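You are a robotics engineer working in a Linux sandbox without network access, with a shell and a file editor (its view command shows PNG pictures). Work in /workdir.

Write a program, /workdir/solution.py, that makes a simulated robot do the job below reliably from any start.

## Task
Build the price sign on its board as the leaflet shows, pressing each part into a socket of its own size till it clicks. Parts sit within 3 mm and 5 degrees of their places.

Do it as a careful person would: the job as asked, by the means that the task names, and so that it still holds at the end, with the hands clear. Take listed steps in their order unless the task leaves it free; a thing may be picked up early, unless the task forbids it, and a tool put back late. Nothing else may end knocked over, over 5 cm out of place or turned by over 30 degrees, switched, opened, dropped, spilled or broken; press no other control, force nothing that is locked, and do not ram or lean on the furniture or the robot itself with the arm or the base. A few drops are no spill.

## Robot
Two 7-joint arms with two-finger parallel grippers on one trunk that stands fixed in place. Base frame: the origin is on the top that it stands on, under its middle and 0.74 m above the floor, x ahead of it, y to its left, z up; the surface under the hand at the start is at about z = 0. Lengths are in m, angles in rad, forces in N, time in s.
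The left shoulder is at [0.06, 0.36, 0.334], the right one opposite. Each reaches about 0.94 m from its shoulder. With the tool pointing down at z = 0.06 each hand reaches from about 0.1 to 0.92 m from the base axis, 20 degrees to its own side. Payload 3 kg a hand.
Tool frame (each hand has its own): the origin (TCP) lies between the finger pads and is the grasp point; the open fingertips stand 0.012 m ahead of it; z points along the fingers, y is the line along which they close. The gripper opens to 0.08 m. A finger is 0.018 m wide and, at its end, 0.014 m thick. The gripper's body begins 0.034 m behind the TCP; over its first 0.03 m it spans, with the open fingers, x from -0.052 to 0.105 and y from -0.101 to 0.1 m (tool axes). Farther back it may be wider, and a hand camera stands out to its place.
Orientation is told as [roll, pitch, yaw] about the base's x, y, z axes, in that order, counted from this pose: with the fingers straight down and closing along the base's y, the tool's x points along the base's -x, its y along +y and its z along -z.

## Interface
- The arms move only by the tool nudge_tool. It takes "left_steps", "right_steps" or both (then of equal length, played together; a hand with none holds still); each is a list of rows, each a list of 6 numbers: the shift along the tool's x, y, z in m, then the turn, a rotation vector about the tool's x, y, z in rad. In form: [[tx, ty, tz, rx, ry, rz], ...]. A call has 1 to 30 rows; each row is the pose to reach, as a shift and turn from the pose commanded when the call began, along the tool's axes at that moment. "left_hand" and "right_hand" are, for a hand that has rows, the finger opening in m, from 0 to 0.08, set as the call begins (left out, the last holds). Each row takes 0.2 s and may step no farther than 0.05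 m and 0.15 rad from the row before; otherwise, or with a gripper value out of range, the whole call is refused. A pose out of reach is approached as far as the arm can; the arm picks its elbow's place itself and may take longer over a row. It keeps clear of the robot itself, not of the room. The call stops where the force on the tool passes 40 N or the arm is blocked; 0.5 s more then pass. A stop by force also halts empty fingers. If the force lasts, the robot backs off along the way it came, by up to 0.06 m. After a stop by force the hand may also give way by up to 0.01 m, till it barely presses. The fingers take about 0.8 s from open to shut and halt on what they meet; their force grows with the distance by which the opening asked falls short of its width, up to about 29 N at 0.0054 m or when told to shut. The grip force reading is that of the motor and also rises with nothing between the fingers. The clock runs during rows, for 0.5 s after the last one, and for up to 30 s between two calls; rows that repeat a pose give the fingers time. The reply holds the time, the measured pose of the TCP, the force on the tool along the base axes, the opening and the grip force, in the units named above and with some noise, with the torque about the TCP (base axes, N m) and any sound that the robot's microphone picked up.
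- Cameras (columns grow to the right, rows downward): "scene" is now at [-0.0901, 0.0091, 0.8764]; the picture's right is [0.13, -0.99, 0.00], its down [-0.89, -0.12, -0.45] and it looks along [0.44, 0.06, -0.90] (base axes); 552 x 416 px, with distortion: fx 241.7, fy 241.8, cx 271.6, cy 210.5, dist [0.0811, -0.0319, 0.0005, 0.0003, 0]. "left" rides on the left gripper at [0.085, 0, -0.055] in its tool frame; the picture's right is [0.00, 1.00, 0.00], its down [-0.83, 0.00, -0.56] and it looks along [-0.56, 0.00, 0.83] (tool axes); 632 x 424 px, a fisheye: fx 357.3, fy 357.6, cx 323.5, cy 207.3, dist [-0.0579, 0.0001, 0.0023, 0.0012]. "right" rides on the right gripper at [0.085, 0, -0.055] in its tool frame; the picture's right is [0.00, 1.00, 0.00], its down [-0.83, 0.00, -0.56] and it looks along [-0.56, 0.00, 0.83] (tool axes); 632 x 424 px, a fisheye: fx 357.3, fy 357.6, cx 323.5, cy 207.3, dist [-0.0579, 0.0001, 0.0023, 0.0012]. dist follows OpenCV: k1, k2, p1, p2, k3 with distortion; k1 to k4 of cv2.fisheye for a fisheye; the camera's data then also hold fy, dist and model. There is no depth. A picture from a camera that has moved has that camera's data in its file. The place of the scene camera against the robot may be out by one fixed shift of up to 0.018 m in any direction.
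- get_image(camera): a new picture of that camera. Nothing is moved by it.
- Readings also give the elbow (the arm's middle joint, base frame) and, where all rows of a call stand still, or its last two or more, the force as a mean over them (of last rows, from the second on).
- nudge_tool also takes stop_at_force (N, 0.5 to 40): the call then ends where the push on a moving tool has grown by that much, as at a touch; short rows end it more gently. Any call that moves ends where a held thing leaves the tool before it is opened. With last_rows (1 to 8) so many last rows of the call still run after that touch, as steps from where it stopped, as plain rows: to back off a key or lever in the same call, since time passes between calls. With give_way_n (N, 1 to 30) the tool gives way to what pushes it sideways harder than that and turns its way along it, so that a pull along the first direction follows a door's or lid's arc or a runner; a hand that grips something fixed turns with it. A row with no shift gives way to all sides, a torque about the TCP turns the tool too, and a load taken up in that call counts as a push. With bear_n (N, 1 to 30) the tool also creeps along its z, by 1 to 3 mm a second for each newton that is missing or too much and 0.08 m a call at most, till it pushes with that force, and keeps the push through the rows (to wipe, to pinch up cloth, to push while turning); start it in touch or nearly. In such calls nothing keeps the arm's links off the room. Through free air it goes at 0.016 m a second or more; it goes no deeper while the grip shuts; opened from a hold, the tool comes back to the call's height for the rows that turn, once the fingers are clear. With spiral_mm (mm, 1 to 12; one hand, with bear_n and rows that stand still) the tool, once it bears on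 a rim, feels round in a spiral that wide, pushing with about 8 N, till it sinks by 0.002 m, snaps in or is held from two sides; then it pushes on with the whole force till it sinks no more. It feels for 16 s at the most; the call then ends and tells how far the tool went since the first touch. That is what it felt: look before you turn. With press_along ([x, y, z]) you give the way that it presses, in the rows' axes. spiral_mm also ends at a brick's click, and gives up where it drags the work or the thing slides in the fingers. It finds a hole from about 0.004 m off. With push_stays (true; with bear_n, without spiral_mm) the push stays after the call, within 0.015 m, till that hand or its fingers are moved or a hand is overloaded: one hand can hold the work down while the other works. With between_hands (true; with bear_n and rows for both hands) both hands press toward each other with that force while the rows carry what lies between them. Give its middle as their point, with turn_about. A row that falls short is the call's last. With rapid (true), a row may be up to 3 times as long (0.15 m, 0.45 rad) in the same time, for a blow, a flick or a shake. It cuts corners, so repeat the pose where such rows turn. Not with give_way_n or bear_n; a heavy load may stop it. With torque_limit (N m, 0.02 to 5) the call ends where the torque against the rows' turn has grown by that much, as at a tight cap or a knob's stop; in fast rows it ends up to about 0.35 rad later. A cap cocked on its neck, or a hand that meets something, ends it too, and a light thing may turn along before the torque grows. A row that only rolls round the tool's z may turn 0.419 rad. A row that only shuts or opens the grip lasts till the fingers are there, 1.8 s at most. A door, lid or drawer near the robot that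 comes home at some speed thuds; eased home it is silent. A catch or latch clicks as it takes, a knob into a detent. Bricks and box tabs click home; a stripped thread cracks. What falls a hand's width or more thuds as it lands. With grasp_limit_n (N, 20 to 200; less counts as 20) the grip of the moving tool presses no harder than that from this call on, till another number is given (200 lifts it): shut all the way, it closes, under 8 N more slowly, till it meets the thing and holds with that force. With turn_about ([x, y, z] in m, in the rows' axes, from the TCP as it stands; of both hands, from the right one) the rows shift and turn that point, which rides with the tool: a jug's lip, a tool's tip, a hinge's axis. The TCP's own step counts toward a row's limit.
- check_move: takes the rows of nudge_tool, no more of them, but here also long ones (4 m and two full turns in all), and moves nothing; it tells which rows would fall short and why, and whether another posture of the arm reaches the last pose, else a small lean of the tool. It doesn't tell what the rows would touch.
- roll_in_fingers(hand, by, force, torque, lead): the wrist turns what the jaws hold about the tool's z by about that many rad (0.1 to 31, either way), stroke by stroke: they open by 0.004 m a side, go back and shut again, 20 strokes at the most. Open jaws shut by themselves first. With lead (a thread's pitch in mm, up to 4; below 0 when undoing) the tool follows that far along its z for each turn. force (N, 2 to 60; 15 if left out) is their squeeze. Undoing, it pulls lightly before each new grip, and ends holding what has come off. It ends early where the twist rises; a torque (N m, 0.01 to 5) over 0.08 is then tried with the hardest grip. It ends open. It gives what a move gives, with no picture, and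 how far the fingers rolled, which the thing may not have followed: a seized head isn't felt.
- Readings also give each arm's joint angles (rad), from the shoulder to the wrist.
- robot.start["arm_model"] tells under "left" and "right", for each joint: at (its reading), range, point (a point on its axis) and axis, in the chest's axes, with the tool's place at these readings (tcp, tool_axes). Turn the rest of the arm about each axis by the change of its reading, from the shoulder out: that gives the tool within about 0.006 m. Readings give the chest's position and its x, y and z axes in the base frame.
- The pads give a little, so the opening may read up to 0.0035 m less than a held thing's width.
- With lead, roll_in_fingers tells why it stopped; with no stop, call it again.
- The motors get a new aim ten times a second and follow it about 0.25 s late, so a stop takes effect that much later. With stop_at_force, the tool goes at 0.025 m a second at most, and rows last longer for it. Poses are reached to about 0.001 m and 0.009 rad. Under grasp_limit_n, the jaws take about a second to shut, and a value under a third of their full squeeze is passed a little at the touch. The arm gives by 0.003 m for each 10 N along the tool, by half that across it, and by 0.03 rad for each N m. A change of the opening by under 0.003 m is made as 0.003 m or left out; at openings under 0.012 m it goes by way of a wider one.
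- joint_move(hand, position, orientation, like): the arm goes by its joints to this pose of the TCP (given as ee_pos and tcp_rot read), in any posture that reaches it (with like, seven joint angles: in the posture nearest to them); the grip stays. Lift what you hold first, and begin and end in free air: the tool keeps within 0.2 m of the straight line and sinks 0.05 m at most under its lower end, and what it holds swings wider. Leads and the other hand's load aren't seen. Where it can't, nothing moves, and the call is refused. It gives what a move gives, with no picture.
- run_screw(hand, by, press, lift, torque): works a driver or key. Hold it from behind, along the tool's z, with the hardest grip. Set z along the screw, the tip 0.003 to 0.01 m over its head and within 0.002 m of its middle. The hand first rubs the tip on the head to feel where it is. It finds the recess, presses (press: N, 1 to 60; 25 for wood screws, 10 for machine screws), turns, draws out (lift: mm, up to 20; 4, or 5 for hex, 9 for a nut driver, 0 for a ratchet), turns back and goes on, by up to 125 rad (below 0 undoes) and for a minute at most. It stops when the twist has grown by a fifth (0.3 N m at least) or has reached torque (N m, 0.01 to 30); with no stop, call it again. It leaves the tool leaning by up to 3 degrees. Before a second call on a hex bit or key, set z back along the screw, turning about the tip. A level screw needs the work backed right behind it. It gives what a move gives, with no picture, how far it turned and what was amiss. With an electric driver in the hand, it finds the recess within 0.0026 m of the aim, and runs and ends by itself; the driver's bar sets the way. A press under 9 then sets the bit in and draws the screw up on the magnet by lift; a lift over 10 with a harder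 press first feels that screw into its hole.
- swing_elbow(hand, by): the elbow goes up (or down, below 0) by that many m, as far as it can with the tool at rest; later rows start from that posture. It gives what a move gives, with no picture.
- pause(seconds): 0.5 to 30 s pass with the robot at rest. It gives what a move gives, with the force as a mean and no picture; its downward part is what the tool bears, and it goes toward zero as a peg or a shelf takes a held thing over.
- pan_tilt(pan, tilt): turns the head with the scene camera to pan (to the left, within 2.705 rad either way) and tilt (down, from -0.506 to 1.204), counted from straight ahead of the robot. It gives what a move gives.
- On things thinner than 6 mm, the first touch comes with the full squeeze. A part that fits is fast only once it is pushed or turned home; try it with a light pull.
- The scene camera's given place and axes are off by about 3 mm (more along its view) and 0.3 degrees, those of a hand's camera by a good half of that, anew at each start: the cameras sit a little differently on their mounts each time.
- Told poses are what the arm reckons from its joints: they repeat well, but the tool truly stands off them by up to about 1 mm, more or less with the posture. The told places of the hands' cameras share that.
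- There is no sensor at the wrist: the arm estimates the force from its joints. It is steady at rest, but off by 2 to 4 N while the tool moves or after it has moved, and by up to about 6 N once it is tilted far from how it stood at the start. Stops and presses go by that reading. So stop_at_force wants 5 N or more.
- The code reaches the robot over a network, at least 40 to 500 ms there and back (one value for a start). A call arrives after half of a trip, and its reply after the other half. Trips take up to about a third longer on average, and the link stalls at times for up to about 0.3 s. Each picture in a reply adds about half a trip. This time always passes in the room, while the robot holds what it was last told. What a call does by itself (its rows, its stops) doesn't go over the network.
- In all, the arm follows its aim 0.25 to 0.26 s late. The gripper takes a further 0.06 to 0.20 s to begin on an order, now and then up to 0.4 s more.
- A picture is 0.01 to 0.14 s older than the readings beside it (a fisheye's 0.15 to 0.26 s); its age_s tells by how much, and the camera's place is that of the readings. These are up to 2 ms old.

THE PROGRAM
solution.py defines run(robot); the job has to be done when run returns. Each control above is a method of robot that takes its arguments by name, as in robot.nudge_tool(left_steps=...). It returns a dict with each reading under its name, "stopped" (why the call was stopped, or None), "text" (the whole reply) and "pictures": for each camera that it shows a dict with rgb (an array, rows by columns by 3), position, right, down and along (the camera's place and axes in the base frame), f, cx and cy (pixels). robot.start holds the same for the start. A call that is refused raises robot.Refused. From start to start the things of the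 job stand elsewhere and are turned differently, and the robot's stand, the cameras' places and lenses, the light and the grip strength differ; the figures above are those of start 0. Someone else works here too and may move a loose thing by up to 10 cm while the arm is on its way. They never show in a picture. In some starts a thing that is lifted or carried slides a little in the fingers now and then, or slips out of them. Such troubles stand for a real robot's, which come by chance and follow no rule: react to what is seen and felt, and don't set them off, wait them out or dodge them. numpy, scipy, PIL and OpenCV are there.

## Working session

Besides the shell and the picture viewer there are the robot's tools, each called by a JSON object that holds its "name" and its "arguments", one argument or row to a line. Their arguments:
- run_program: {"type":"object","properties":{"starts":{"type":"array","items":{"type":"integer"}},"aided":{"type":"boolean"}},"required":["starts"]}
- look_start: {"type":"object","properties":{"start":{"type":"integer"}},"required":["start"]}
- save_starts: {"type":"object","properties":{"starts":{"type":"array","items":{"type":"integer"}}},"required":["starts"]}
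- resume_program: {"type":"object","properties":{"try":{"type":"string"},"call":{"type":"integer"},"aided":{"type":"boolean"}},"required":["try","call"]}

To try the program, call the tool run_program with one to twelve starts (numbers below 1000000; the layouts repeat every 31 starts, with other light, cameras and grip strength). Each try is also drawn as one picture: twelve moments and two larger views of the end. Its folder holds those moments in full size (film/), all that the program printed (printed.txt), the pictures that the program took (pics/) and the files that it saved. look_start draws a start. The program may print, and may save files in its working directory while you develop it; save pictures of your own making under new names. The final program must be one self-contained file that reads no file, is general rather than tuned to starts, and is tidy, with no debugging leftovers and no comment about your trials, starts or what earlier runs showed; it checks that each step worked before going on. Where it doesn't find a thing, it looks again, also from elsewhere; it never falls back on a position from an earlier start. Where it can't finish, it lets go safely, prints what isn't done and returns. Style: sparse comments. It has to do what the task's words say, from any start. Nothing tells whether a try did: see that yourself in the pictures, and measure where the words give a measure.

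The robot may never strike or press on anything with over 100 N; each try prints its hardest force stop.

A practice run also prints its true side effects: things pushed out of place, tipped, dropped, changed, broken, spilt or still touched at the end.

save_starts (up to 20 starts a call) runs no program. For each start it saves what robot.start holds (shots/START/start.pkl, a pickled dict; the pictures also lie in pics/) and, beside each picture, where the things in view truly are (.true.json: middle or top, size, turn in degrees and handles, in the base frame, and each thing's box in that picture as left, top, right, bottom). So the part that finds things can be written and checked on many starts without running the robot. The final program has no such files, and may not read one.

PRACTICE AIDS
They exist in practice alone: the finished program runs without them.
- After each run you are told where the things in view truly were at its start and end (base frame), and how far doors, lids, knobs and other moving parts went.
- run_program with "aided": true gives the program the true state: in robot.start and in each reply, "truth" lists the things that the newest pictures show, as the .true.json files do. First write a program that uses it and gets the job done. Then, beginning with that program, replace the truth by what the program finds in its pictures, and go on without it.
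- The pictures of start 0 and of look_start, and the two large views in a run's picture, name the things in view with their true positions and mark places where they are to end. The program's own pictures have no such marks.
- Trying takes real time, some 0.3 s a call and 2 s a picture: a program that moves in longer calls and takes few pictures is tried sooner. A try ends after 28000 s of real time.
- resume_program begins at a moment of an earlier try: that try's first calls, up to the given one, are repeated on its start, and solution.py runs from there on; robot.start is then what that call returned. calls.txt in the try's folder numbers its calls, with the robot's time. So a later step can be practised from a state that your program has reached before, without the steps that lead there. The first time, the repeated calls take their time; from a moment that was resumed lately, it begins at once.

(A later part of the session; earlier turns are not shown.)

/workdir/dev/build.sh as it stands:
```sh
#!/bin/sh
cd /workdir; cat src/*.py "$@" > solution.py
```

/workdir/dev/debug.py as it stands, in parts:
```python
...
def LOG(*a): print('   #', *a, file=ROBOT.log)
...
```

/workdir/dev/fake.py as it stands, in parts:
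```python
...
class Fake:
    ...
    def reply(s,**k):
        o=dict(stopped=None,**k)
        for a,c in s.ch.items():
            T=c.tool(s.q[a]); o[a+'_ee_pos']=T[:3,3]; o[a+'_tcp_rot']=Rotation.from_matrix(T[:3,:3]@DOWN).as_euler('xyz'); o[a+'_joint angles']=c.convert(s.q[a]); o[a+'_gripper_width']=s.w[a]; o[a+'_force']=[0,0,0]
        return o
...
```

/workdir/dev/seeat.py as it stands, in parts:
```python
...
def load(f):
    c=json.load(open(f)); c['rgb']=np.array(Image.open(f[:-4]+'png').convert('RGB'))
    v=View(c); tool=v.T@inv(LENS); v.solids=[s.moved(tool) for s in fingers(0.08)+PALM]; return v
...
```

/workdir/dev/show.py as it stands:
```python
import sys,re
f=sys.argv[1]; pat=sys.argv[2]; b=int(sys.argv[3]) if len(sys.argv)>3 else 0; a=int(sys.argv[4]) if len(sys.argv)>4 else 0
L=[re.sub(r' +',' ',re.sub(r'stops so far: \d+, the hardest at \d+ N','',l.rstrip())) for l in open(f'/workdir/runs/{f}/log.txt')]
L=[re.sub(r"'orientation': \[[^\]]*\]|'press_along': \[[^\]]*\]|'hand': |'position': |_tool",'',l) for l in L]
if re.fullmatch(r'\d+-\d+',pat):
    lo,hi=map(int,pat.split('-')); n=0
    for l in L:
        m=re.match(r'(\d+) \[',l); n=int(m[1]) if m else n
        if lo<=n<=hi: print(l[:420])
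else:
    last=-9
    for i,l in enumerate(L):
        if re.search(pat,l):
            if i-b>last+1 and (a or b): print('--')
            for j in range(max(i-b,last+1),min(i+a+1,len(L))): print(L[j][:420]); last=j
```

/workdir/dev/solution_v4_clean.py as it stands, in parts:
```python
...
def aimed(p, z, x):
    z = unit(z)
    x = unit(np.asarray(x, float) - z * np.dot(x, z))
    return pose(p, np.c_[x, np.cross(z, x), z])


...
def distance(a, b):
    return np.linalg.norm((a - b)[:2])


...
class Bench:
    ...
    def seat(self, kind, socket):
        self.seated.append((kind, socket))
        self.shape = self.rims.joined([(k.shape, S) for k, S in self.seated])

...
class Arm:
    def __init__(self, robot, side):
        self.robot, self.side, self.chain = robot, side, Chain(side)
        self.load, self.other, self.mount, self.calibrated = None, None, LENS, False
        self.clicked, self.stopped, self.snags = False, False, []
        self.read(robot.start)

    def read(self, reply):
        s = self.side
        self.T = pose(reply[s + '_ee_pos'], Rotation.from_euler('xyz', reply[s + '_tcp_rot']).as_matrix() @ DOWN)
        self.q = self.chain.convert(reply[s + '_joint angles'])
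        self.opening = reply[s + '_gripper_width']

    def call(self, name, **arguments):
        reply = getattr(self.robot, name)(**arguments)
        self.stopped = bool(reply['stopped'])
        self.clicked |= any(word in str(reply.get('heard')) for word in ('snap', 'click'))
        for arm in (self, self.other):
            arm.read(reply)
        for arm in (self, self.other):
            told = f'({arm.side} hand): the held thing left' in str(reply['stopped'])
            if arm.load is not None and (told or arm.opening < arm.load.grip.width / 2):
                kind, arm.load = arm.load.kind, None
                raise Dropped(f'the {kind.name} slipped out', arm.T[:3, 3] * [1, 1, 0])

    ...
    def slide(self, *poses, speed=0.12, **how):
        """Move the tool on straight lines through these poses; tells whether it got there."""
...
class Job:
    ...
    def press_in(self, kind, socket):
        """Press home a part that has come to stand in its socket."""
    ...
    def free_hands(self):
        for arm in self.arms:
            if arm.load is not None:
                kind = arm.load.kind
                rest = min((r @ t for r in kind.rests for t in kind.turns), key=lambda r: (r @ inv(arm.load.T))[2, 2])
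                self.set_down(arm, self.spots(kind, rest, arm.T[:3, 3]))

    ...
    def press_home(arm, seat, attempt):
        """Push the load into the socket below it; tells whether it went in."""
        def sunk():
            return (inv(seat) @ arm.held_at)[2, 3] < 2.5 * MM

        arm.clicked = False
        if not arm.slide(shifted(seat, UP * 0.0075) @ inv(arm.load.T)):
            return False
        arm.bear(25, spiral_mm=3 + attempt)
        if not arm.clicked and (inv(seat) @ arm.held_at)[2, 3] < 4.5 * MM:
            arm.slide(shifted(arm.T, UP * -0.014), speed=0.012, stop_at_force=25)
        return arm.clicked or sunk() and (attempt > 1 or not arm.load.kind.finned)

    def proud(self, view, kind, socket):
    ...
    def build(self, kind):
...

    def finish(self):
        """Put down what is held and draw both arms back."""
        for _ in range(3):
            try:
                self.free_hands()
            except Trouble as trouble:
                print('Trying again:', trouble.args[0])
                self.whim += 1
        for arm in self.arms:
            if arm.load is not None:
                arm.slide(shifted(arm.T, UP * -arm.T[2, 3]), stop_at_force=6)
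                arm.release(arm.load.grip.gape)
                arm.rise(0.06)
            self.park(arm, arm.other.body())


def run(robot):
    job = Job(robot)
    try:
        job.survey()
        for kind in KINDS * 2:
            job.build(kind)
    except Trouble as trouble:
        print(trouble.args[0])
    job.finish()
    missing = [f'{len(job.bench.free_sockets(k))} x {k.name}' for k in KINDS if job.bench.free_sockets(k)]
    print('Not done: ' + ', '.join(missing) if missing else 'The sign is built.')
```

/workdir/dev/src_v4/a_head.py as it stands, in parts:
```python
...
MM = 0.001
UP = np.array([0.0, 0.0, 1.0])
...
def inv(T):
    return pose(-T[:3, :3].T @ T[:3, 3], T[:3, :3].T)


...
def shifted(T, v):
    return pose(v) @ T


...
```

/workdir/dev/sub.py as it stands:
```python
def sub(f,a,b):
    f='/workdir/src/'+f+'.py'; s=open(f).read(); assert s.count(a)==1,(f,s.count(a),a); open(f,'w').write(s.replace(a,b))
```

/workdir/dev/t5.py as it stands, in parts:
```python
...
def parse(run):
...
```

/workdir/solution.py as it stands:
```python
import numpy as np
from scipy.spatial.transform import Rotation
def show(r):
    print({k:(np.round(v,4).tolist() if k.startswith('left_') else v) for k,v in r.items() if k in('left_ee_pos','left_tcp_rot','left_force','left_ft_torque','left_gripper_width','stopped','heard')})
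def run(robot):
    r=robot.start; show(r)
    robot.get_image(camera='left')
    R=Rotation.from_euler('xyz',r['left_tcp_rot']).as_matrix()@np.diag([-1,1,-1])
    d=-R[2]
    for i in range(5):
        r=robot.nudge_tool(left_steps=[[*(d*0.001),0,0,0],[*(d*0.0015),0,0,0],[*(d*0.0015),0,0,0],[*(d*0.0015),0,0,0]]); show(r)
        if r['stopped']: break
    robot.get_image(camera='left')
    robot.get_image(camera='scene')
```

```bash
cd /workdir; cat src/d_world.py src/d_y_traces.py; sed -n 1,20p src/a_head.py
```

```text
# ---------------------------------------------------------------- what is known of the table

class Bench:
    def __init__(self):
        self.board, self.leaflet, self.edge, self.stands = None, None, None, []
        self.loose, self.strays, self.seated = [], [], []
        self.rims = Shape(RIMS, 2 * MM, above=-3 * MM)
        self.shape = self.rims

    def seat(self, kind, socket):
        self.seated.append((kind, socket))
        self.shape = self.rims.joined([(k.shape, S) for k, S in self.seated])

    def free_sockets(self, kind):
        return [S for S in kind.sockets if not any(S is other for _, other in self.seated)]

    def on_board(self, p, margin=0.0):
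        return beyond(apply(inv(self.board), p), BOARD) < margin

    def furniture(self):
        if self.leaflet is None:
            return MAST + ARM_FEET + UNSEEN
        return MAST + ARM_FEET + self.stands + [s.moved(pose(self.leaflet[:3, 3])) for s in SURROUNDS]

    def sign(self, board):
        return [PLATE.moved(board)] + [s for k, S in self.seated for s in k.shape.at(board @ S)[1:]]

    def things(self, without=None):
        out = self.furniture() + self.strays + [s for p in self.loose if p is not without for s in p.kind.shape.at(p.T)]
        if self.leaflet is not None:
            out += self.sign(self.board)
            out += [box(*k.foot / MM + 5, (0, 6), 'white').moved(self.board @ S) for k in KINDS for S in k.sockets]
        return out

    def scenery(self, doubted):
        """What a camera should see, but for the parts in doubt."""
        rims = [s.moved(self.board) for kind in KINDS for S in self.free_sockets(kind) for s in rim_walls(kind, S)]
        parts = [(k, self.board @ S) for k, S in self.seated] + [(p.kind, p.T) for p in self.loose if not doubted(p)]
        pieces = [s for k, T in parts for s in k.shape.at(T)]
        return MAST + ARM_FEET + self.stands + [PLATE.moved(self.board)] + rims + pieces

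    def clutter(self, without=None, give=0.0):
        return Clutter(self.things(without), give=give)

    def low_things(self, without=None):
        return Clutter([s for s in self.things(without) if s.V[:, 2].min() < 0.02], floor=-1.0)

    def airspace(self):
        """The clutter for long moves, which pass over all low things, known or not."""
        out = [s for s in self.things() if s.V[:, 2].max() > 0.04] + [box(4000, 4000, (0, 28), 'white')]
        return Clutter(out + ([] if self.leaflet is None else [box(*BOARD / MM, (-24, 14), 'white').moved(self.board)]))

    def fit_board(self, view, T, others=(), slack=4 * MM, reaches=(10, 6, 4, 2, 2)):
        sigma = slack * np.array([1, 1, 0.5, 2, 2, 8])
        return fit(view, self.shape, T, sigma, view.solids + list(others), reaches)

    def find_board(self, views, P):
        """Search these views for the board; tells whether it was found."""
        best = Fit(None, 0.6, 0, None)
        for guess in board_guesses(views, P, 1 - len(self.seated) / 18)[:3]:
            for view in sorted(views, key=lambda v: distance(v.eye, guess[:3, 3]))[:3]:
                for T in (guess, guess @ spin('z', np.pi)):
                    f = self.fit_board(view, T, reaches=(6, 4, 3, 2, 2))
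                    best = f if f.score > best.score and f.count > 250 else best
        if best.T is not None:
            self.board = aimed([*best.T[:2, 3], RIM], UP, best.T[:3, 0])
        return best.T is not None

    def note(self, view, centre, radius):
        """Bring the list of loose parts up to date about this point. Returns those seen."""
        hidden = MAST + self.stands + [box(*BOARD / MM + 2, (-24, 0), 'white').moved(self.board)]
        blobs = Blobs(view, centre, radius, hidden)
        close = np.linalg.norm(view.eye - centre) < 0.33
        found = [(colour, points, blobs.identify(colour, points, self.loose)) for colour, points in blobs]
        seen = [p for _, _, p in found if p is not None and p.score > 0.35 and self.is_ours(middle(p))]

        def in_sight(P):
            return distance(P.mean(0), centre) < radius - 0.01 and view.shows(P, hidden).all()

        def gone(old):
            there = any(c == old.kind.colour and distance(P.mean(0), middle(old)) < 0.02 for c, P, _ in found)
            return not there and in_sight(apply(old.T, old.kind.shape.V))

        self.loose = [old for old in self.loose if not gone(old)]
        for new in seen:
            self.add(new, 0.25 * close)
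        if view.eye[2] > 0.2:
            odd = [P for colour, P, p in found if len(P) > (400 if colour == 'black' else 100)]
            self.strays = [s for s in self.strays if not in_sight(s.V * [1, 1, 0])] + [heap(P) for P in odd]
        self.strays = [s for s in self.strays if not any(explains(p, s) for p in self.loose)]
        return seen

    def find_fallen(self, kind, views, trust, rng):
        """The part that best explains these views, and the free socket that it stands in; each may be None."""
        scenery = self.scenery(lambda p: p.kind.colour == kind.colour and p.score <= trust)
        traces = [Trace(view, kind, scenery, self.is_ours) for view in views]
        part = best_fit(traces, scenery, rng)
        rate, socket = max(((rating(traces, (self.board @ S)[None])[0], S) for S in self.free_sockets(kind)),
                           key=lambda r: r[0])
        return part, socket if part and rate > max(0.8 * part.score, 0.05) else None

    def behind(self, eye, P):
        """The share of these points that an eye sees against the dark board."""
        return np.isfinite(box(*BOARD / MM + 20, (-24, 12), 'board').moved(self.board).depth(eye, unit(P - eye))).mean()

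    def is_ours(self, P, margin=0.0):
        """Which points lie over the table; the margin keeps off its edges and off the next station on the right."""
        x, y, _ = np.moveaxis(apply(inv(self.leaflet), P), -1, 0)
        return (P[..., 0] > 0.45 * margin - 0.11) & (x < 0.25 - margin) & (y > margin - 0.59) & (y < self.edge - 0.012)

    def fence(self, P):
        """How far these points lie inside the room from which a part would fall within reach."""
        x, y, z = apply(inv(self.leaflet), P).T
        return np.min([-0.07 - x, P[:, 0] - 0.15, self.edge - 0.13 - y, y + 0.42, 0.25 - z], axis=0)

    def add(self, new, bonus=1.0):
        reach = max(0.02, 0.45 * new.kind.length * new.kind.finned)
        same = [old for old in self.loose
                if distance(middle(old), middle(new)) < (reach if old.kind.colour == new.kind.colour else 0.01)]
        if all(new.score + bonus >= old.score for old in same):
            self.forget(*same)
            self.loose.append(new)

    def forget(self, *parts):
        self.loose = [old for old in self.loose if not any(old is p for p in parts)]

    def stock(self, kind):
        """The likeliest loose parts of a kind, as many as are still wanted."""
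        return sorted((p for p in self.loose if p.kind is kind), key=lambda p: -p.score)[:len(self.free_sockets(kind))]

    def lacks(self, kind, trust):
        return sum(p.score > trust for p in self.stock(kind)) < len(self.free_sockets(kind))


def explains(part, stray):
    return distance(stray.V.mean(0), middle(part)) <= part.kind.length / 2 + 0.015


def heap(points):
    """A low box about points that show something unknown."""
    corners = cv2.boxPoints(cv2.minAreaRect(np.float32(points[:, :2] / MM)))
    return prism(corners.round(1).astype(float), 'z', (0, 30), 'white')


# ---------------------------------------------------------------- parts that lie askew

def cells(P, shape):
    """The two indices of the cells of a grid that are nearest to these points."""
    return np.moveaxis(np.clip(P + 0.5, 0, np.array(shape) - 1).astype(int), -1, 0)


class Trace:
    """What each pixel of a view says for or against a part of this kind that the scenery lacks."""

    def __init__(self, view, kind, scenery, is_ours):
        self.view, self.kind = view, kind
        uv = np.stack(np.meshgrid(*(np.arange(0, n, 2) for n in view.size)), -1)
        rays = view.rays(uv)
        depth, expected = (a.reshape(uv.shape[:2]) for a in first_hit(scenery, view.eye, rays))
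        self.depth = np.minimum(depth, view.eye[2] / np.maximum(-rays[:, 2], 0.2).reshape(depth.shape))
        self.hit = view.eye + rays.reshape(*depth.shape, 3) * self.depth[..., None]
        shown = view.shows(self.hit.reshape(-1, 3)).reshape(depth.shape)
        shown = morph(shown & is_ours(self.hit, 0.135) & (expected != 'hand'), cv2.MORPH_ERODE, 5)
        plain = (expected != 'paper') | (self.hit[..., 2] < 0.02)
        level = cv2.morphologyEx(self.hit[..., 2], cv2.MORPH_GRADIENT, disc(3)) < MM

        picture = cv2.GaussianBlur(view.tinted, (0, 0), 0.8)
        colours, (r, g, b) = patches(picture), np.moveaxis(picture, -1, 0)
        # Black plastic is warmer than the blue table in shadow. Dim rims show as ridges.
        black = (b < 0.55) & (r < 0.75) & (g < 1.08 * r) & (cv2.blur(r - 1.17 * b, (5, 5)) > 0) & ~colours['red']
        rims = cv2.resize(np.uint8(morph(expected == 'white', cv2.MORPH_DILATE, 5)), b.shape[::-1]) > 0
        black = morph(black & ~(rims & (r + 0.1 > 1.13 * cv2.blur(r + 0.1, (9, 9)))), cv2.MORPH_CLOSE, 2)
        bright = np.isin(expected, ('', 'white', 'paper')) | level & ~np.isin(expected, ('board', 'black'))
        news = morph(black, cv2.MORPH_ERODE, 7)[::2, ::2] & bright & plain
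        self.worth = {'black': (1.0 * news - ~black[::2, ::2]) * shown}
        if not kind.finned:
            seen = colours[kind.colour][::2, ::2]
            news = seen & plain & ~morph(expected == kind.colour, cv2.MORPH_DILATE, 5)
            self.worth[kind.colour] = (1.0 * news - ~seen) * shown

    def seeds(self):
        return self.hit[morph(self.worth[self.kind.colour] > 0, cv2.MORPH_OPEN, 1 if self.kind.finned else 3)]

    def rate(self, P, normals, colours):
        """For each set of surface points, the share of its picture that is borne out less the share that is belied."""
        sight = P - self.view.eye
        far = np.linalg.norm(sight, axis=-1)
        u, v = cells(self.view.project(P) / 2, self.depth.shape[::-1])
        area = np.maximum(-(sight * normals).sum(-1) / far, 0) * (far < self.depth[v, u] + 3 * MM)
        return 4 * sum(area * worth[v, u] * (colours == colour) for colour, worth in self.worth.items()).mean(-1)


def rating(traces, poses, count=160):
    P, normals, colours = (a[::len(a) // count] for a in traces[0].kind.cloud)
    R = poses[:, :3, :3].transpose(0, 2, 1)
    return np.mean([t.rate(P @ R + poses[:, None, :3, 3], normals @ R, colours) for t in traces], axis=0)


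def best_fit(traces, scenery, rng):
    """The part, at rest on the scenery, that these traces bear out best, or None."""
    kind, seeds = traces[0].kind, np.vstack([t.seeds() for t in traces])
    if len(seeds) < 20:
        return None
    low, step = seeds.min(0)[:2] - 0.08, 2 * MM
    grid = chart(low, seeds.max(0)[:2] + 0.08, step, 0.0)
    sky = grid.mean((0, 1)) + 50 * UP
    rays = unit(grid - sky).reshape(-1, 3)
    ground = np.maximum(sky[2] + rays[:, 2] * first_hit(scenery, sky, rays, 99)[0], 0).reshape(grid.shape[:2])
    hull = np.vstack([kind.shape.V, kind.cloud[0][::8]]) - kind.middle

    def dropped(X):
        """Poses for rows of x, y, yaw, pitch and roll, and the heights of their middles."""
        poses = np.tile(np.eye(4), (len(X), 1, 1))
        poses[:, :3, :3] = R = Rotation.from_euler('ZYX', X[:, 2:]).as_matrix()
        P = hull @ R.transpose(0, 2, 1)
        i, j = cells((P[..., :2] + X[:, None, :2] - low) / step, ground.shape)
        z = (ground[i, j] - P[..., 2]).max(1)
        poses[:, :3, 3] = np.c_[X[:, :2], z] - R @ kind.middle
        return poses, z

    count = 3000
    X = np.c_[seeds[rng.integers(len(seeds), size=count), :2] + rng.normal(0, kind.length / 5, (count, 2)),
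              rng.uniform(-np.pi, np.pi, count), rng.normal(0, 0.15, count), rng.uniform(-np.pi, np.pi, count)]
    for spread in np.geomspace(1, 0.1, 16):
        poses, z = dropped(X)
        rates = rating(traces, poses)
        order = np.argsort(2 * z - rates)[:int(10 + 50 * spread)]
        parents = X[rng.choice(order, 500)]
        X = np.vstack([X[order], parents + spread * rng.normal(0, [0.008, 0.008, 0.35, 0.2, 0.8], (500, 5))])
    return Part(kind, poses[order[0]], rates[order[0]])
"""Build the price sign: find the parts, turn them upright from hand to hand, press them home."""
import contextlib
import copy
import itertools
from collections import namedtuple

import cv2
import numpy as np
from scipy import ndimage
from scipy.spatial import ConvexHull
from scipy.spatial.distance import cdist
from scipy.spatial.transform import Rotation

MM = 0.001
UP = np.array([0.0, 0.0, 1.0])
DOWN = np.diag([-1.0, 1.0, -1.0])


def unit(v):
    v = np.asarray(v, float)
```

```bash
cd /workdir/dev; grep -n "def distance" -A3 ../src/a_head.py; python3 - <<'E'
from sub import sub
sub('g_hand',"""        self.clicked, self.stopped, self.snags = False, False, []
""","""        self.clicked, self.stopped, self.snags, self.pops = False, False, [], []
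""")
sub('g_hand',"""        self.stopped = bool(reply['stopped'])
        self.clicked |= any(word in str(reply.get('heard')) for word in ('snap', 'click'))
        for arm in (self, self.other):
            arm.read(reply)
""","""        self.stopped, heard = bool(reply['stopped']), str(reply.get('heard'))
        self.clicked = (self.clicked or 'snap' in heard or 'click' in heard) and 'pop' not in heard
        for arm in (self, self.other):
            arm.read(reply)
        self.pops += [self.T[:3, 3]] * ('pop' in heard)
""")
sub('d_world',"""    def seat(self, kind, socket):
        self.seated.append((kind, socket))
        self.shape""","""    def seat(self, kind, socket, home=True):
        self.seated = [(k, S) for k, S in self.seated if S is not socket] + [(kind, socket)] * home
        self.shape""")
sub('h_job',"""        def sunk():
            return (inv(seat) @ arm.held_at)[2, 3] < 2.5 * MM

        arm.clicked = False
""","""        arm.clicked = False
""")
sub('h_job',"""        if not arm.clicked and (inv(seat) @ arm.held_at)[2, 3] < 4.5 * MM:
            arm.slide(shifted(arm.T, UP * -0.014), speed=0.012, stop_at_force=25)
        return arm.clicked or sunk() and (attempt > 1 or not arm.load.kind.finned)
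""","""        proud = (inv(seat) @ arm.held_at)[2, 3]
        if not arm.clicked and proud < 4.5 * MM:
            arm.slide(shifted(arm.T, UP * -0.014), speed=0.012, stop_at_force=25)
            proud = min(proud, (inv(seat) @ arm.held_at)[2, 3])
        return arm.clicked or proud < 2.5 * MM and (attempt > 1 or not arm.load.kind.finned)
""")
sub('h_job',"""    def finish(self):
""","""    def secure(self):
        \"\"\"Press once more on the parts near the places where a clip was heard to let go.\"\"\"
        bench, places = self.bench, [p for arm in self.arms for p in arm.pops]
        for arm in self.arms:
            arm.pops = []
        for kind, socket in bench.seated:
            if any(distance(p, (bench.board @ socket)[:3, 3]) < kind.length / 2 + 0.025 for p in places):
                try:
                    self.free_hands()
                    self.press_in(kind, socket)
                except Trouble as trouble:
                    print('Trying again:', trouble.args[0])
                    bench.seat(kind, socket, home=False)

    def finish(self):
""")
sub('h_job',"""            job.build(kind)
""","""            job.build(kind)
            job.secure()
""")
E
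cat debug.py; grep -n "def joined" -A12 ../src/b_shape.py
```

```text
import traceback
_view, _n = Arm.view, [0]
def LOG(*a): print('   #', *a, file=ROBOT.log)
def view(self):
    v = _view(self); tag = sys._getframe(1).f_code.co_name
    pickle.dump(dict(truth=ROBOT.truth, pic=v.pic, T=v.T, tool=self.T, side=self.side, q={a.side: a.q for a in (self, self.other)},
                     tools={a.side: a.T for a in (self, self.other)}, opening={a.side: a.opening for a in (self, self.other)},
                     load={a.side: a.load and (KINDS.index(a.load.kind), a.load.T) for a in (self, self.other)}, board=JOB.bench.board,
                     seated=[(KINDS.index(k), S) for k, S in JOB.bench.seated], leaflet=JOB.bench.leaflet, edge=JOB.bench.edge, loose=[(KINDS.index(p.kind), p.T, p.score) for p in JOB.bench.loose]), open(f'v{ROBOT.n:04d}_{tag}.pkl', 'wb'))
    return v
import sys
Arm.view = view
def wrap(owner, name, show):
    f = getattr(owner, name) if not isinstance(owner, dict) else owner[name]
    def g(*a, **k):
        t = time.process_time()
        try: r = f(*a, **k)
        except Trouble as e:
            LOG(name, 'TROUBLE', e.args); raise
        s = show(r, *a, **k)
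        if s is not None: LOG(name, f'({time.process_time() - t:.1f}s)', s)
        return r
    if isinstance(owner, dict): owner[name] = g
    else: setattr(owner, name, g)
def mm(T): return untwist(T) * 1e3
def pp(p): return f'{p.kind.name}/{p.kind.attitude(p.T)} {middle(p) * 1e3} {np.degrees(np.arctan2(p.T[1, 0], p.T[0, 0])):.0f} s={p.score:.2f}'
wrap(Bench, 'note', lambda r, *a, **k: '; '.join(pp(p) for p in r) + f' | loose {len(a[0].loose)} strays {len(a[0].strays)}')
wrap(Bench, 'find_board', lambda r, b, *a: f'{r} {None if b.board is None else mm(b.board)}')
wrap(Bench, 'fit_board', lambda r, b, v, T, *a, **k: None if 'reaches' in k else f'{r.score:.2f} n={r.count} {mm(inv(T) @ r.T)}')
wrap(globals(), 'locate', lambda r, v, kind, T, *a: f'{r.score:.2f} n={r.count} {mm(inv(T) @ r.T)}')
wrap(Job, 'choose', lambda r, *a: f'==== {r.arm.side} cost {r.cost:.2f} {pp(r.part)} spot {None if r.spot is None else mm(r.spot)}')
wrap(Job, 'seating_grips', lambda r, j, arm, *a: f'{arm.side} {[round(float(g.cost), 2) for g in r[::2]]}' if sys._getframe(3).f_code.co_name == 'mount' or sys._getframe(2).f_code.co_name == 'mount' else None)
wrap(Job, 'roomier_board', lambda r, *a: f'{r}')
wrap(Job, 'shift_board', lambda r, j, *a: f'{r} {j.board_shift * 1e3}')
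wrap(Job, 'rescue', lambda r, *a: 'done')
wrap(Job, 'set_down', lambda r, *a: 'done')
wrap(Job, 'hand_over', lambda r, *a: 'done')
wrap(Job, 'insert', lambda r, *a: 'done')
wrap(Job, 'pick', lambda r, *a: 'done')
wrap(Job, 'go', lambda r, *a: None)
wrap(Bench, 'find_fallen', lambda r, b, k, views, *a: f'{len(views)} views {r[0] and pp(r[0])} {r[0] and np.degrees(Rotation.from_matrix(r[0].T[:3, :3]).as_euler("ZYX"))} socket {r[1] is not None}')
wrap(Job, 'press_top', lambda r, *a: f'{r}')
wrap(Job, 'find_board_again', lambda r, *a: 'done')
wrap(Arm, 'bear', lambda r, a, *x, **k: f'clicked {a.clicked}')
wrap(Job, 'meetings', lambda r, *a: f'{r and r.cost.min()}')
wrap(Job, 'proud', lambda r, *a: f'{r if r is None else round(r * 1e3, 2)}')
wrap(Job, 'mount', lambda r, *a: 'ok')
wrap(Job, 'survey', lambda r, j: f'{[(a.calibrated, mm(inv(LENS) @ a.mount)) for a in j.arms]} leaflet {mm(j.bench.leaflet)} ' + str([len([p for p in j.bench.loose if p.kind is k]) for k in KINDS]))
_init = Job.__init__
def init(self, robot):
    global JOB
    JOB = self; _init(self, robot)
Job.__init__ = init
_run = run
def run(robot):
    global ROBOT
    ROBOT = Logged(robot)
    try: _run(ROBOT)
    except Exception:
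        traceback.print_exc(file=ROBOT.log); raise
wrap(Job, 'fetch', lambda r, *a: 'done')
74:    def joined(self, placed):
75-        """This shape with the coloured edges of others, each at its pose."""
76-        whole = copy.copy(self)
77-        for shape, T in placed:
78-            keep = shape.colour != 'black'
79-            whole.solids = whole.solids + shape.at(T)
80-            whole.P = np.vstack([whole.P, apply(T, shape.P[keep][::2])])
81-            whole.colour = np.r_[whole.colour, shape.colour[keep][::2]]
82-            for name in ('along', 'n1', 'n2'):
83-                setattr(whole, name, np.vstack([getattr(whole, name), getattr(shape, name)[keep][::2] @ T[:3, :3].T]))
84-        return whole
```

```bash
cd /workdir/dev; grep -n "def distance" -A3 ../src/*.py; python3 - <<'E'
from sub import sub
sub('h_job',"""grips = [Grip(aimed([0, 0, kind.height + 0.012], -UP, [*side, 0]), 0, 0, 0) for side in CIRCLE[::4]]""","""grips = [Grip(aimed([0, 0, kind.height + 0.018], -UP, [*side, 0]), 0, 0, 0) for side in CIRCLE[::4]]""")
E
cat > pops.py <<'E'

_secure, _count = Job.secure, [0]
def secure(self):
    _count[0] += 1
    if _count[0] == 1: self.arms[0].pops.append((self.bench.board @ KINDS[0].sockets[0])[:3, 3])
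    if _count[0] == 7: self.arms[1].pops += [(self.bench.board @ S)[:3, 3] for S in KINDS[6].sockets + KINDS[5].sockets + KINDS[4].sockets]
    LOG('secure', _count[0]); _secure(self)
Job.secure = secure
E
cd ..; dev/build.sh dev/logged.py dev/debug.py dev/pops.py; python3 -c "import ast;ast.parse(open('solution.py').read())"
```

```text
../src/d_vision.py:13:def distance(a, b):
../src/d_vision.py-14-    return np.linalg.norm((a - b)[:2])
../src/d_vision.py-15-
../src/d_vision.py-16-
```

{"name": "run_program", "arguments": {
  "starts": [224,225]
}}

```text
start 224: the program ran to its end; ended at 1158 s after 701 calls; force stops 0; side effects: none; picture: runs/037_start224/film.png
truly, at the start (base frame, m): sign board middle [0.316, -0.11, 0.012], turned -87.0 degrees; short red bar middle [0.459, -0.062, 0.007], turned -97.0 degrees; short red bar middle [0.351, 0.14, 0.007], turned -95.0 degrees; short red bar middle [0.288, 0.069, 0.007], turned 127.0 degrees; long red bar middle [0.403, 0.314, 0.007], turned 114.0 degrees; long red bar middle [0.225, 0.192, 0.007], turned 93.0 degrees; long red bar middle [0.496, 0.081, 0.007], turned -155.0 degrees; long red bar middle [0.102, 0.02, 0.007], turned 112.0 degrees; short green bar middle [0.462, -0.457, 0.006], turned -4.0 degrees; short green bar middle [0.449, -0.341, 0.006], turned -159.0 degrees; short green bar middle [0.29, -0.302, 0.006], turned 87.0 degrees; long green bar middle [0.359, -0.468, 0.006], turned -80.0 degrees; long green bar middle [0.299, -0.396, 0.006], turned -151.0 degrees; long green bar middle [0.14, -0.44, 0.006], turned -65.0 degrees; long green bar middle [0.063, -0.221, 0.006], turned -50.0 degrees; yellow dot middle [0.286, 0.146, 0.007], turned -153.0 degrees
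truly, at the end (base frame, m): sign board middle [0.307, -0.104, 0.012], turned -89.0 degrees; short red bar middle [0.223, -0.04, 0.027], turned -88.0 degrees; short red bar middle [0.291, -0.039, 0.027], turned 91.0 degrees; short red bar middle [0.359, -0.037, 0.027], turned 91.0 degrees; long red bar middle [0.257, -0.013, 0.027], turned 91.0 degrees; long red bar middle [0.326, -0.065, 0.027], turned -89.0 degrees; long red bar middle [0.325, -0.011, 0.027], turned 92.0 degrees; long red bar middle [0.258, -0.067, 0.027], turned 91.0 degrees; short green bar middle [0.225, -0.148, 0.027], turned 91.0 degrees; short green bar middle [0.279, -0.147, 0.027], turned 92.0 degrees; short green bar middle [0.333, -0.146, 0.027], turned 91.0 degrees; long green bar middle [0.305, -0.124, 0.027], turned -89.0 degrees; long green bar middle [0.306, -0.168, 0.027], turned -89.0 degrees; long green bar middle [0.252, -0.17, 0.027], turned 92.0 degrees; long green bar middle [0.251, -0.126, 0.027], turned 91.0 degrees; yellow dot middle [0.225, -0.098, 0.027], turned -179.0 degrees
The sign is built.

start 225: the program ran to its end; ended at 1270 s after 770 calls; force stops 0; side effects: none; picture: runs/037_start225/film.png
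truly, at the start (base frame, m): sign board middle [0.325, 0.0, 0.012], turned -90.0 degrees; short red bar middle [0.183, 0.112, 0.007], turned 125.0 degrees; short red bar middle [0.319, 0.365, 0.007], turned 107.0 degrees; short red bar middle [0.249, 0.242, 0.007], turned 122.0 degrees; long red bar middle [0.1, 0.169, 0.007], turned 47.0 degrees; long red bar middle [0.472, 0.089, 0.007], turned -65.0 degrees; long red bar middle [0.327, 0.292, 0.007], turned 37.0 degrees; long red bar middle [0.545, 0.292, 0.007], turned 162.0 degrees; short green bar middle [0.109, -0.158, 0.006], turned 146.0 degrees; short green bar middle [0.492, -0.187, 0.006], turned -93.0 degrees; short green bar middle [0.304, -0.177, 0.006], turned -51.0 degrees; long green bar middle [0.297, -0.28, 0.006], turned -15.0 degrees; long green bar middle [0.341, -0.268, 0.006], turned -173.0 degrees; long green bar middle [0.43, -0.302, 0.006], turned -7.0 degrees; long green bar middle [0.392, -0.23, 0.006], turned -169.0 degrees; yellow dot middle [0.364, 0.391, 0.007], turned -65.0 degrees
truly, at the end (base frame, m): sign board middle [0.32, 0.001, 0.012], turned -90.0 degrees; short red bar middle [0.374, 0.067, 0.027], turned 90.0 degrees; short red bar middle [0.306, 0.067, 0.027], turned 91.0 degrees; short red bar middle [0.238, 0.066, 0.027], turned 90.0 degrees; long red bar middle [0.272, 0.094, 0.027], turned 90.0 degrees; long red bar middle [0.34, 0.094, 0.027], turned 90.0 degrees; long red bar middle [0.272, 0.04, 0.027], turned 90.0 degrees; long red bar middle [0.34, 0.04, 0.027], turned 90.0 degrees; short green bar middle [0.291, -0.041, 0.027], turned 90.0 degrees; short green bar middle [0.237, -0.042, 0.027], turned -90.0 degrees; short green bar middle [0.345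, -0.041, 0.027], turned 91.0 degrees; long green bar middle [0.264, -0.063, 0.027], turned -89.0 degrees; long green bar middle [0.318, -0.063, 0.027], turned -89.0 degrees; long green bar middle [0.318, -0.019, 0.027], turned -90.0 degrees; long green bar middle [0.264, -0.019, 0.027], turned -90.0 degrees; yellow dot middle [0.238, 0.008, 0.027], turned -180.0 degrees
Trying again: the short red bar lies otherwise than it seemed
Trying again: the short red bar lies otherwise than it seemed
Trying again: the short red bar lies otherwise than it seemed
Trying again: the long red bar lies otherwise than it seemed
Trying again: the fingers missed the long red bar
Trying again: the short green bar slipped out
The sign is built.
```

```bash
cd /workdir; for s in 224 225; do grep -A200 "secure 7" runs/037_start$s/log.txt | grep -E "press_top|TROUBLE|heard|stop_at_force" | sed -E 's/q=\[[^]]*\]//; s/ +/ /g' | cut -c1-170; done | head -50; python3 dev/show.py 037_start225 'otherwise' 4 0 | grep -v "^[0-9]" | cut -c1-330
```

```text
655 [1496] nudge_tool {'right_steps': '23 rows to [ 0.11 0.05 35.9 5. -0. 1.64]', 'stop_at_force': 26} -> t=1072.5 p=[358.6 -35.8 48.6] F=[-1.8, -2.2, 7.6] w=0.0 g=28.0 s
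 # press_top (0.0s) True
662 [1511] nudge_tool {'left_steps': '23 rows to [-0.43 0.11 36.7 0. -3. -1.77]', 'stop_at_force': 26} -> t=1087.0 p=[257.9 -66.8 48.3] F=[1.2, 1.5, 2.7] w=0.0 g=27.2 sto
 # press_top (0.0s) True
666 [1519] nudge_tool {'left_steps': '23 rows to [ 0.68 -0. 36.2 0. -0. 0.23]', 'stop_at_force': 26} -> t=1094.9 p=[ 334.7 -145.3 48.2] F=[1.0, 1.4, 2.0] w=0.0 g=26.8 sto
 # press_top (0.0s) True
670 [1525] nudge_tool {'left_steps': '23 rows to [ 0.19 -0.25 35.8 -0. -0. 0.23]', 'stop_at_force': 26} -> t=1102.5 p=[ 307.1 -168.2 48.3] F=[1.5, 1.3, 0.4] w=0.0 g=27.4 
 # press_top (0.0s) True
674 [1532] nudge_tool {'left_steps': '23 rows to [-0.21 0.43 35.8 -2. -2. 0.24]', 'stop_at_force': 26} -> t=1110.2 p=[ 251.6 -125.7 48.3] F=[-0.1, 1.8, 1.1] w=0.0 g=27.5 
 # press_top (0.0s) True
678 [1539] nudge_tool {'left_steps': '23 rows to [ 0.76 -1.21 35.7 0. 1. 0.23]', 'stop_at_force': 26} -> t=1117.8 p=[ 253.4 -169.6 48.4] F=[2.2, 2.2, 0.3] w=0.0 g=26.9 st
 # press_top (0.0s) True
682 [1547] nudge_tool {'left_steps': '24 rows to [-0. 0.05 36.9 0. 1. 0.23]', 'stop_at_force': 26} -> t=1125.5 p=[ 283.1 -205.1 50.4] F=[1.3, 1.6, 0.9] w=0.0 g=27.0 stopp
 # press_top (0.0s) True
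686 [1556] nudge_tool {'left_steps': '23 rows to [ 0.38 0.23 35.8 -2. -3. 0.24]', 'stop_at_force': 26} -> t=1133.5 p=[224.3 -98.8 48.4] F=[0.9, 2.1, 2.7] w=0.0 g=27.1 sto
 # press_top (0.0s) True
692 [1568] nudge_tool {'right_steps': '23 rows to [ 0.88 -0.36 35.39 9. 7.01 -1.33]', 'stop_at_force': 26} -> t=1145.7 p=[389.1 -34.9 72.7] F=[-1.1, 0.2, 2.5] w=0.0 g=28.
 # press_top (0.0s) True
696 [1577] nudge_tool {'right_steps': '23 rows to [ 0.63 0.63 35.8 -5. -0.02 -7.36]', 'stop_at_force': 26} -> t=1153.3 p=[ 363.2 -143.8 72.5] F=[-1.7, 1.4, 1.5] w=0.0 g=2
 # press_top (0.0s) True
714 [1608] nudge_tool {'left_steps': '23 rows to [ 0.54 -0.62 35.7 5.99 3.01 -4.64]', 'stop_at_force': 26} -> t=1176.3 p=[374.4 66.9 48.5] F=[-1.2, 1.1, 3.5] w=0.0 g=27.8
 # press_top (0.0s) True
720 [1618] nudge_tool {'right_steps': '23 rows to [ 0.41 -0.1 36. 5. 5. 1.77]', 'stop_at_force': 26} -> t=1188.8 p=[273. 38.5 48. ] F=[-0.4, 1.5, 0.7] w=0.0 g=24.7 stoppe
 # press_top (0.0s) True
724 [1624] nudge_tool {'right_steps': '23 rows to [ 0.43 0.38 36.1 -5. -2. -0.24]', 'stop_at_force': 26} -> t=1196.6 p=[346.6 -41.6 47.9] F=[0.6, 1.5, 0.5] w=0.0 g=25.1 s
 # press_top (0.0s) True
729 [1635] nudge_tool {'left_steps': '23 rows to [ 0.33 -0.6 35.5 -2. -5. -0.65]', 'stop_at_force': 26} -> t=1208.6 p=[265.6 -20.8 48.4] F=[-0.9, 0.8, 1.7] w=0.0 g=27.6 s
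 # press_top (0.0s) True
733 [1641] nudge_tool {'left_steps': '22 rows to [-0.57 0.52 35.1 2. 2. -1.65]', 'stop_at_force': 26} -> t=1216.6 p=[319.5 -64.1 48.5] F=[-2.2, 1.4, 2.0] w=0.0 g=27.8 sto
 # press_top (0.0s) True
737 [1650] nudge_tool {'left_steps': '23 rows to [-0.66 -0.31 35.5 -0. -2. 0.35]', 'stop_at_force': 26} -> t=1224.0 p=[265.3 -64.3 48.5] F=[-1.4, 1.6, 3.3] w=0.0 g=28.7 s
 # press_top (0.0s) True
741 [1658] nudge_tool {'left_steps': '23 rows to [-0.58 0.03 35.7 2. 2. -1.65]', 'stop_at_force': 26} -> t=1231.7 p=[ 295. -101.2 50.6] F=[-1.0, 1.8, 1.3] w=0.0 g=28.1 st
 # press_top (0.0s) True
746 [1669] nudge_tool {'right_steps': '23 rows to [ 0.35 -0.41 35.6 -2. -2. -1.24]', 'stop_at_force': 26} -> t=1242.8 p=[238.7 7.6 47.9] F=[-1.4, 0.3, 4.1] w=0.0 g=24.4 s
 # press_top (0.0s) True
752 [1681] nudge_tool {'left_steps': '23 rows to [ 1.17 0.07 36.49 -2. 5. -0.66]', 'stop_at_force': 26} -> t=1254.3 p=[404.6 66.9 72.4] F=[-1.3, -0.2, 2.8] w=0.0 g=27.4 s
 # press_top (0.0s) True
757 [1690] nudge_tool {'right_steps': '23 rows to [-0.56 -0.22 36.4 0.01 5. 5.76]', 'stop_at_force': 26} -> t=1265.3 p=[377. -40.7 71.8] F=[-1.2, 0.0, 3.1] w=0.0 g=24.5 s
 # press_top (0.0s) True
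--
 # fit_board (0.0s) 0.99 n=119 [ 1.67 2.14 -1.41 2.33 -1.64 -1.81]
 # note (0.2s) short red bar/0 [183.65 110.87 7. ] 126 s=0.62 | loose 18 strays 5
 # pick TROUBLE ('the short red bar lies otherwise than it seemed',)
 # mount TROUBLE ('the short red bar lies otherwise than it seemed',)
--
 # note (0.4s) short red bar/0 [250.63 240.87 7. ] 122 s=0.63; long red bar/0 [327.21 289.98 7. ] -53 s=0.61 | loose 17 strays 5
 # pick TROUBLE ('the short red bar lies otherwise than it seemed',)
 # mount TROUBLE ('the short red bar lies otherwise than it seemed',)
--
 # note (0.5s) long red bar/0 [329.05 290.25 7. ] -53 s=0.75; short red bar/0 [320.82 363.21 7. ] 107 s=0.67; yellow dot/0 [365.2 389.92 7. ] -160 s=0.47 | loose 16 strays 5
 # pick TROUBLE ('the short red bar lies otherwise than it seemed',)
 # mount TROUBLE ('the short red bar lies otherwise than it seemed',)
--
 # note (0.4s) long red bar/0 [545.7 291.85 7. ] 72 s=0.36; visor/0 [433.82 261.34 5.67] -90 s=0.50 | loose 15 strays 5
 # pick TROUBLE ('the long red bar lies otherwise than it seemed',)
 # mount TROUBLE ('the long red bar lies otherwise than it seemed',)
```

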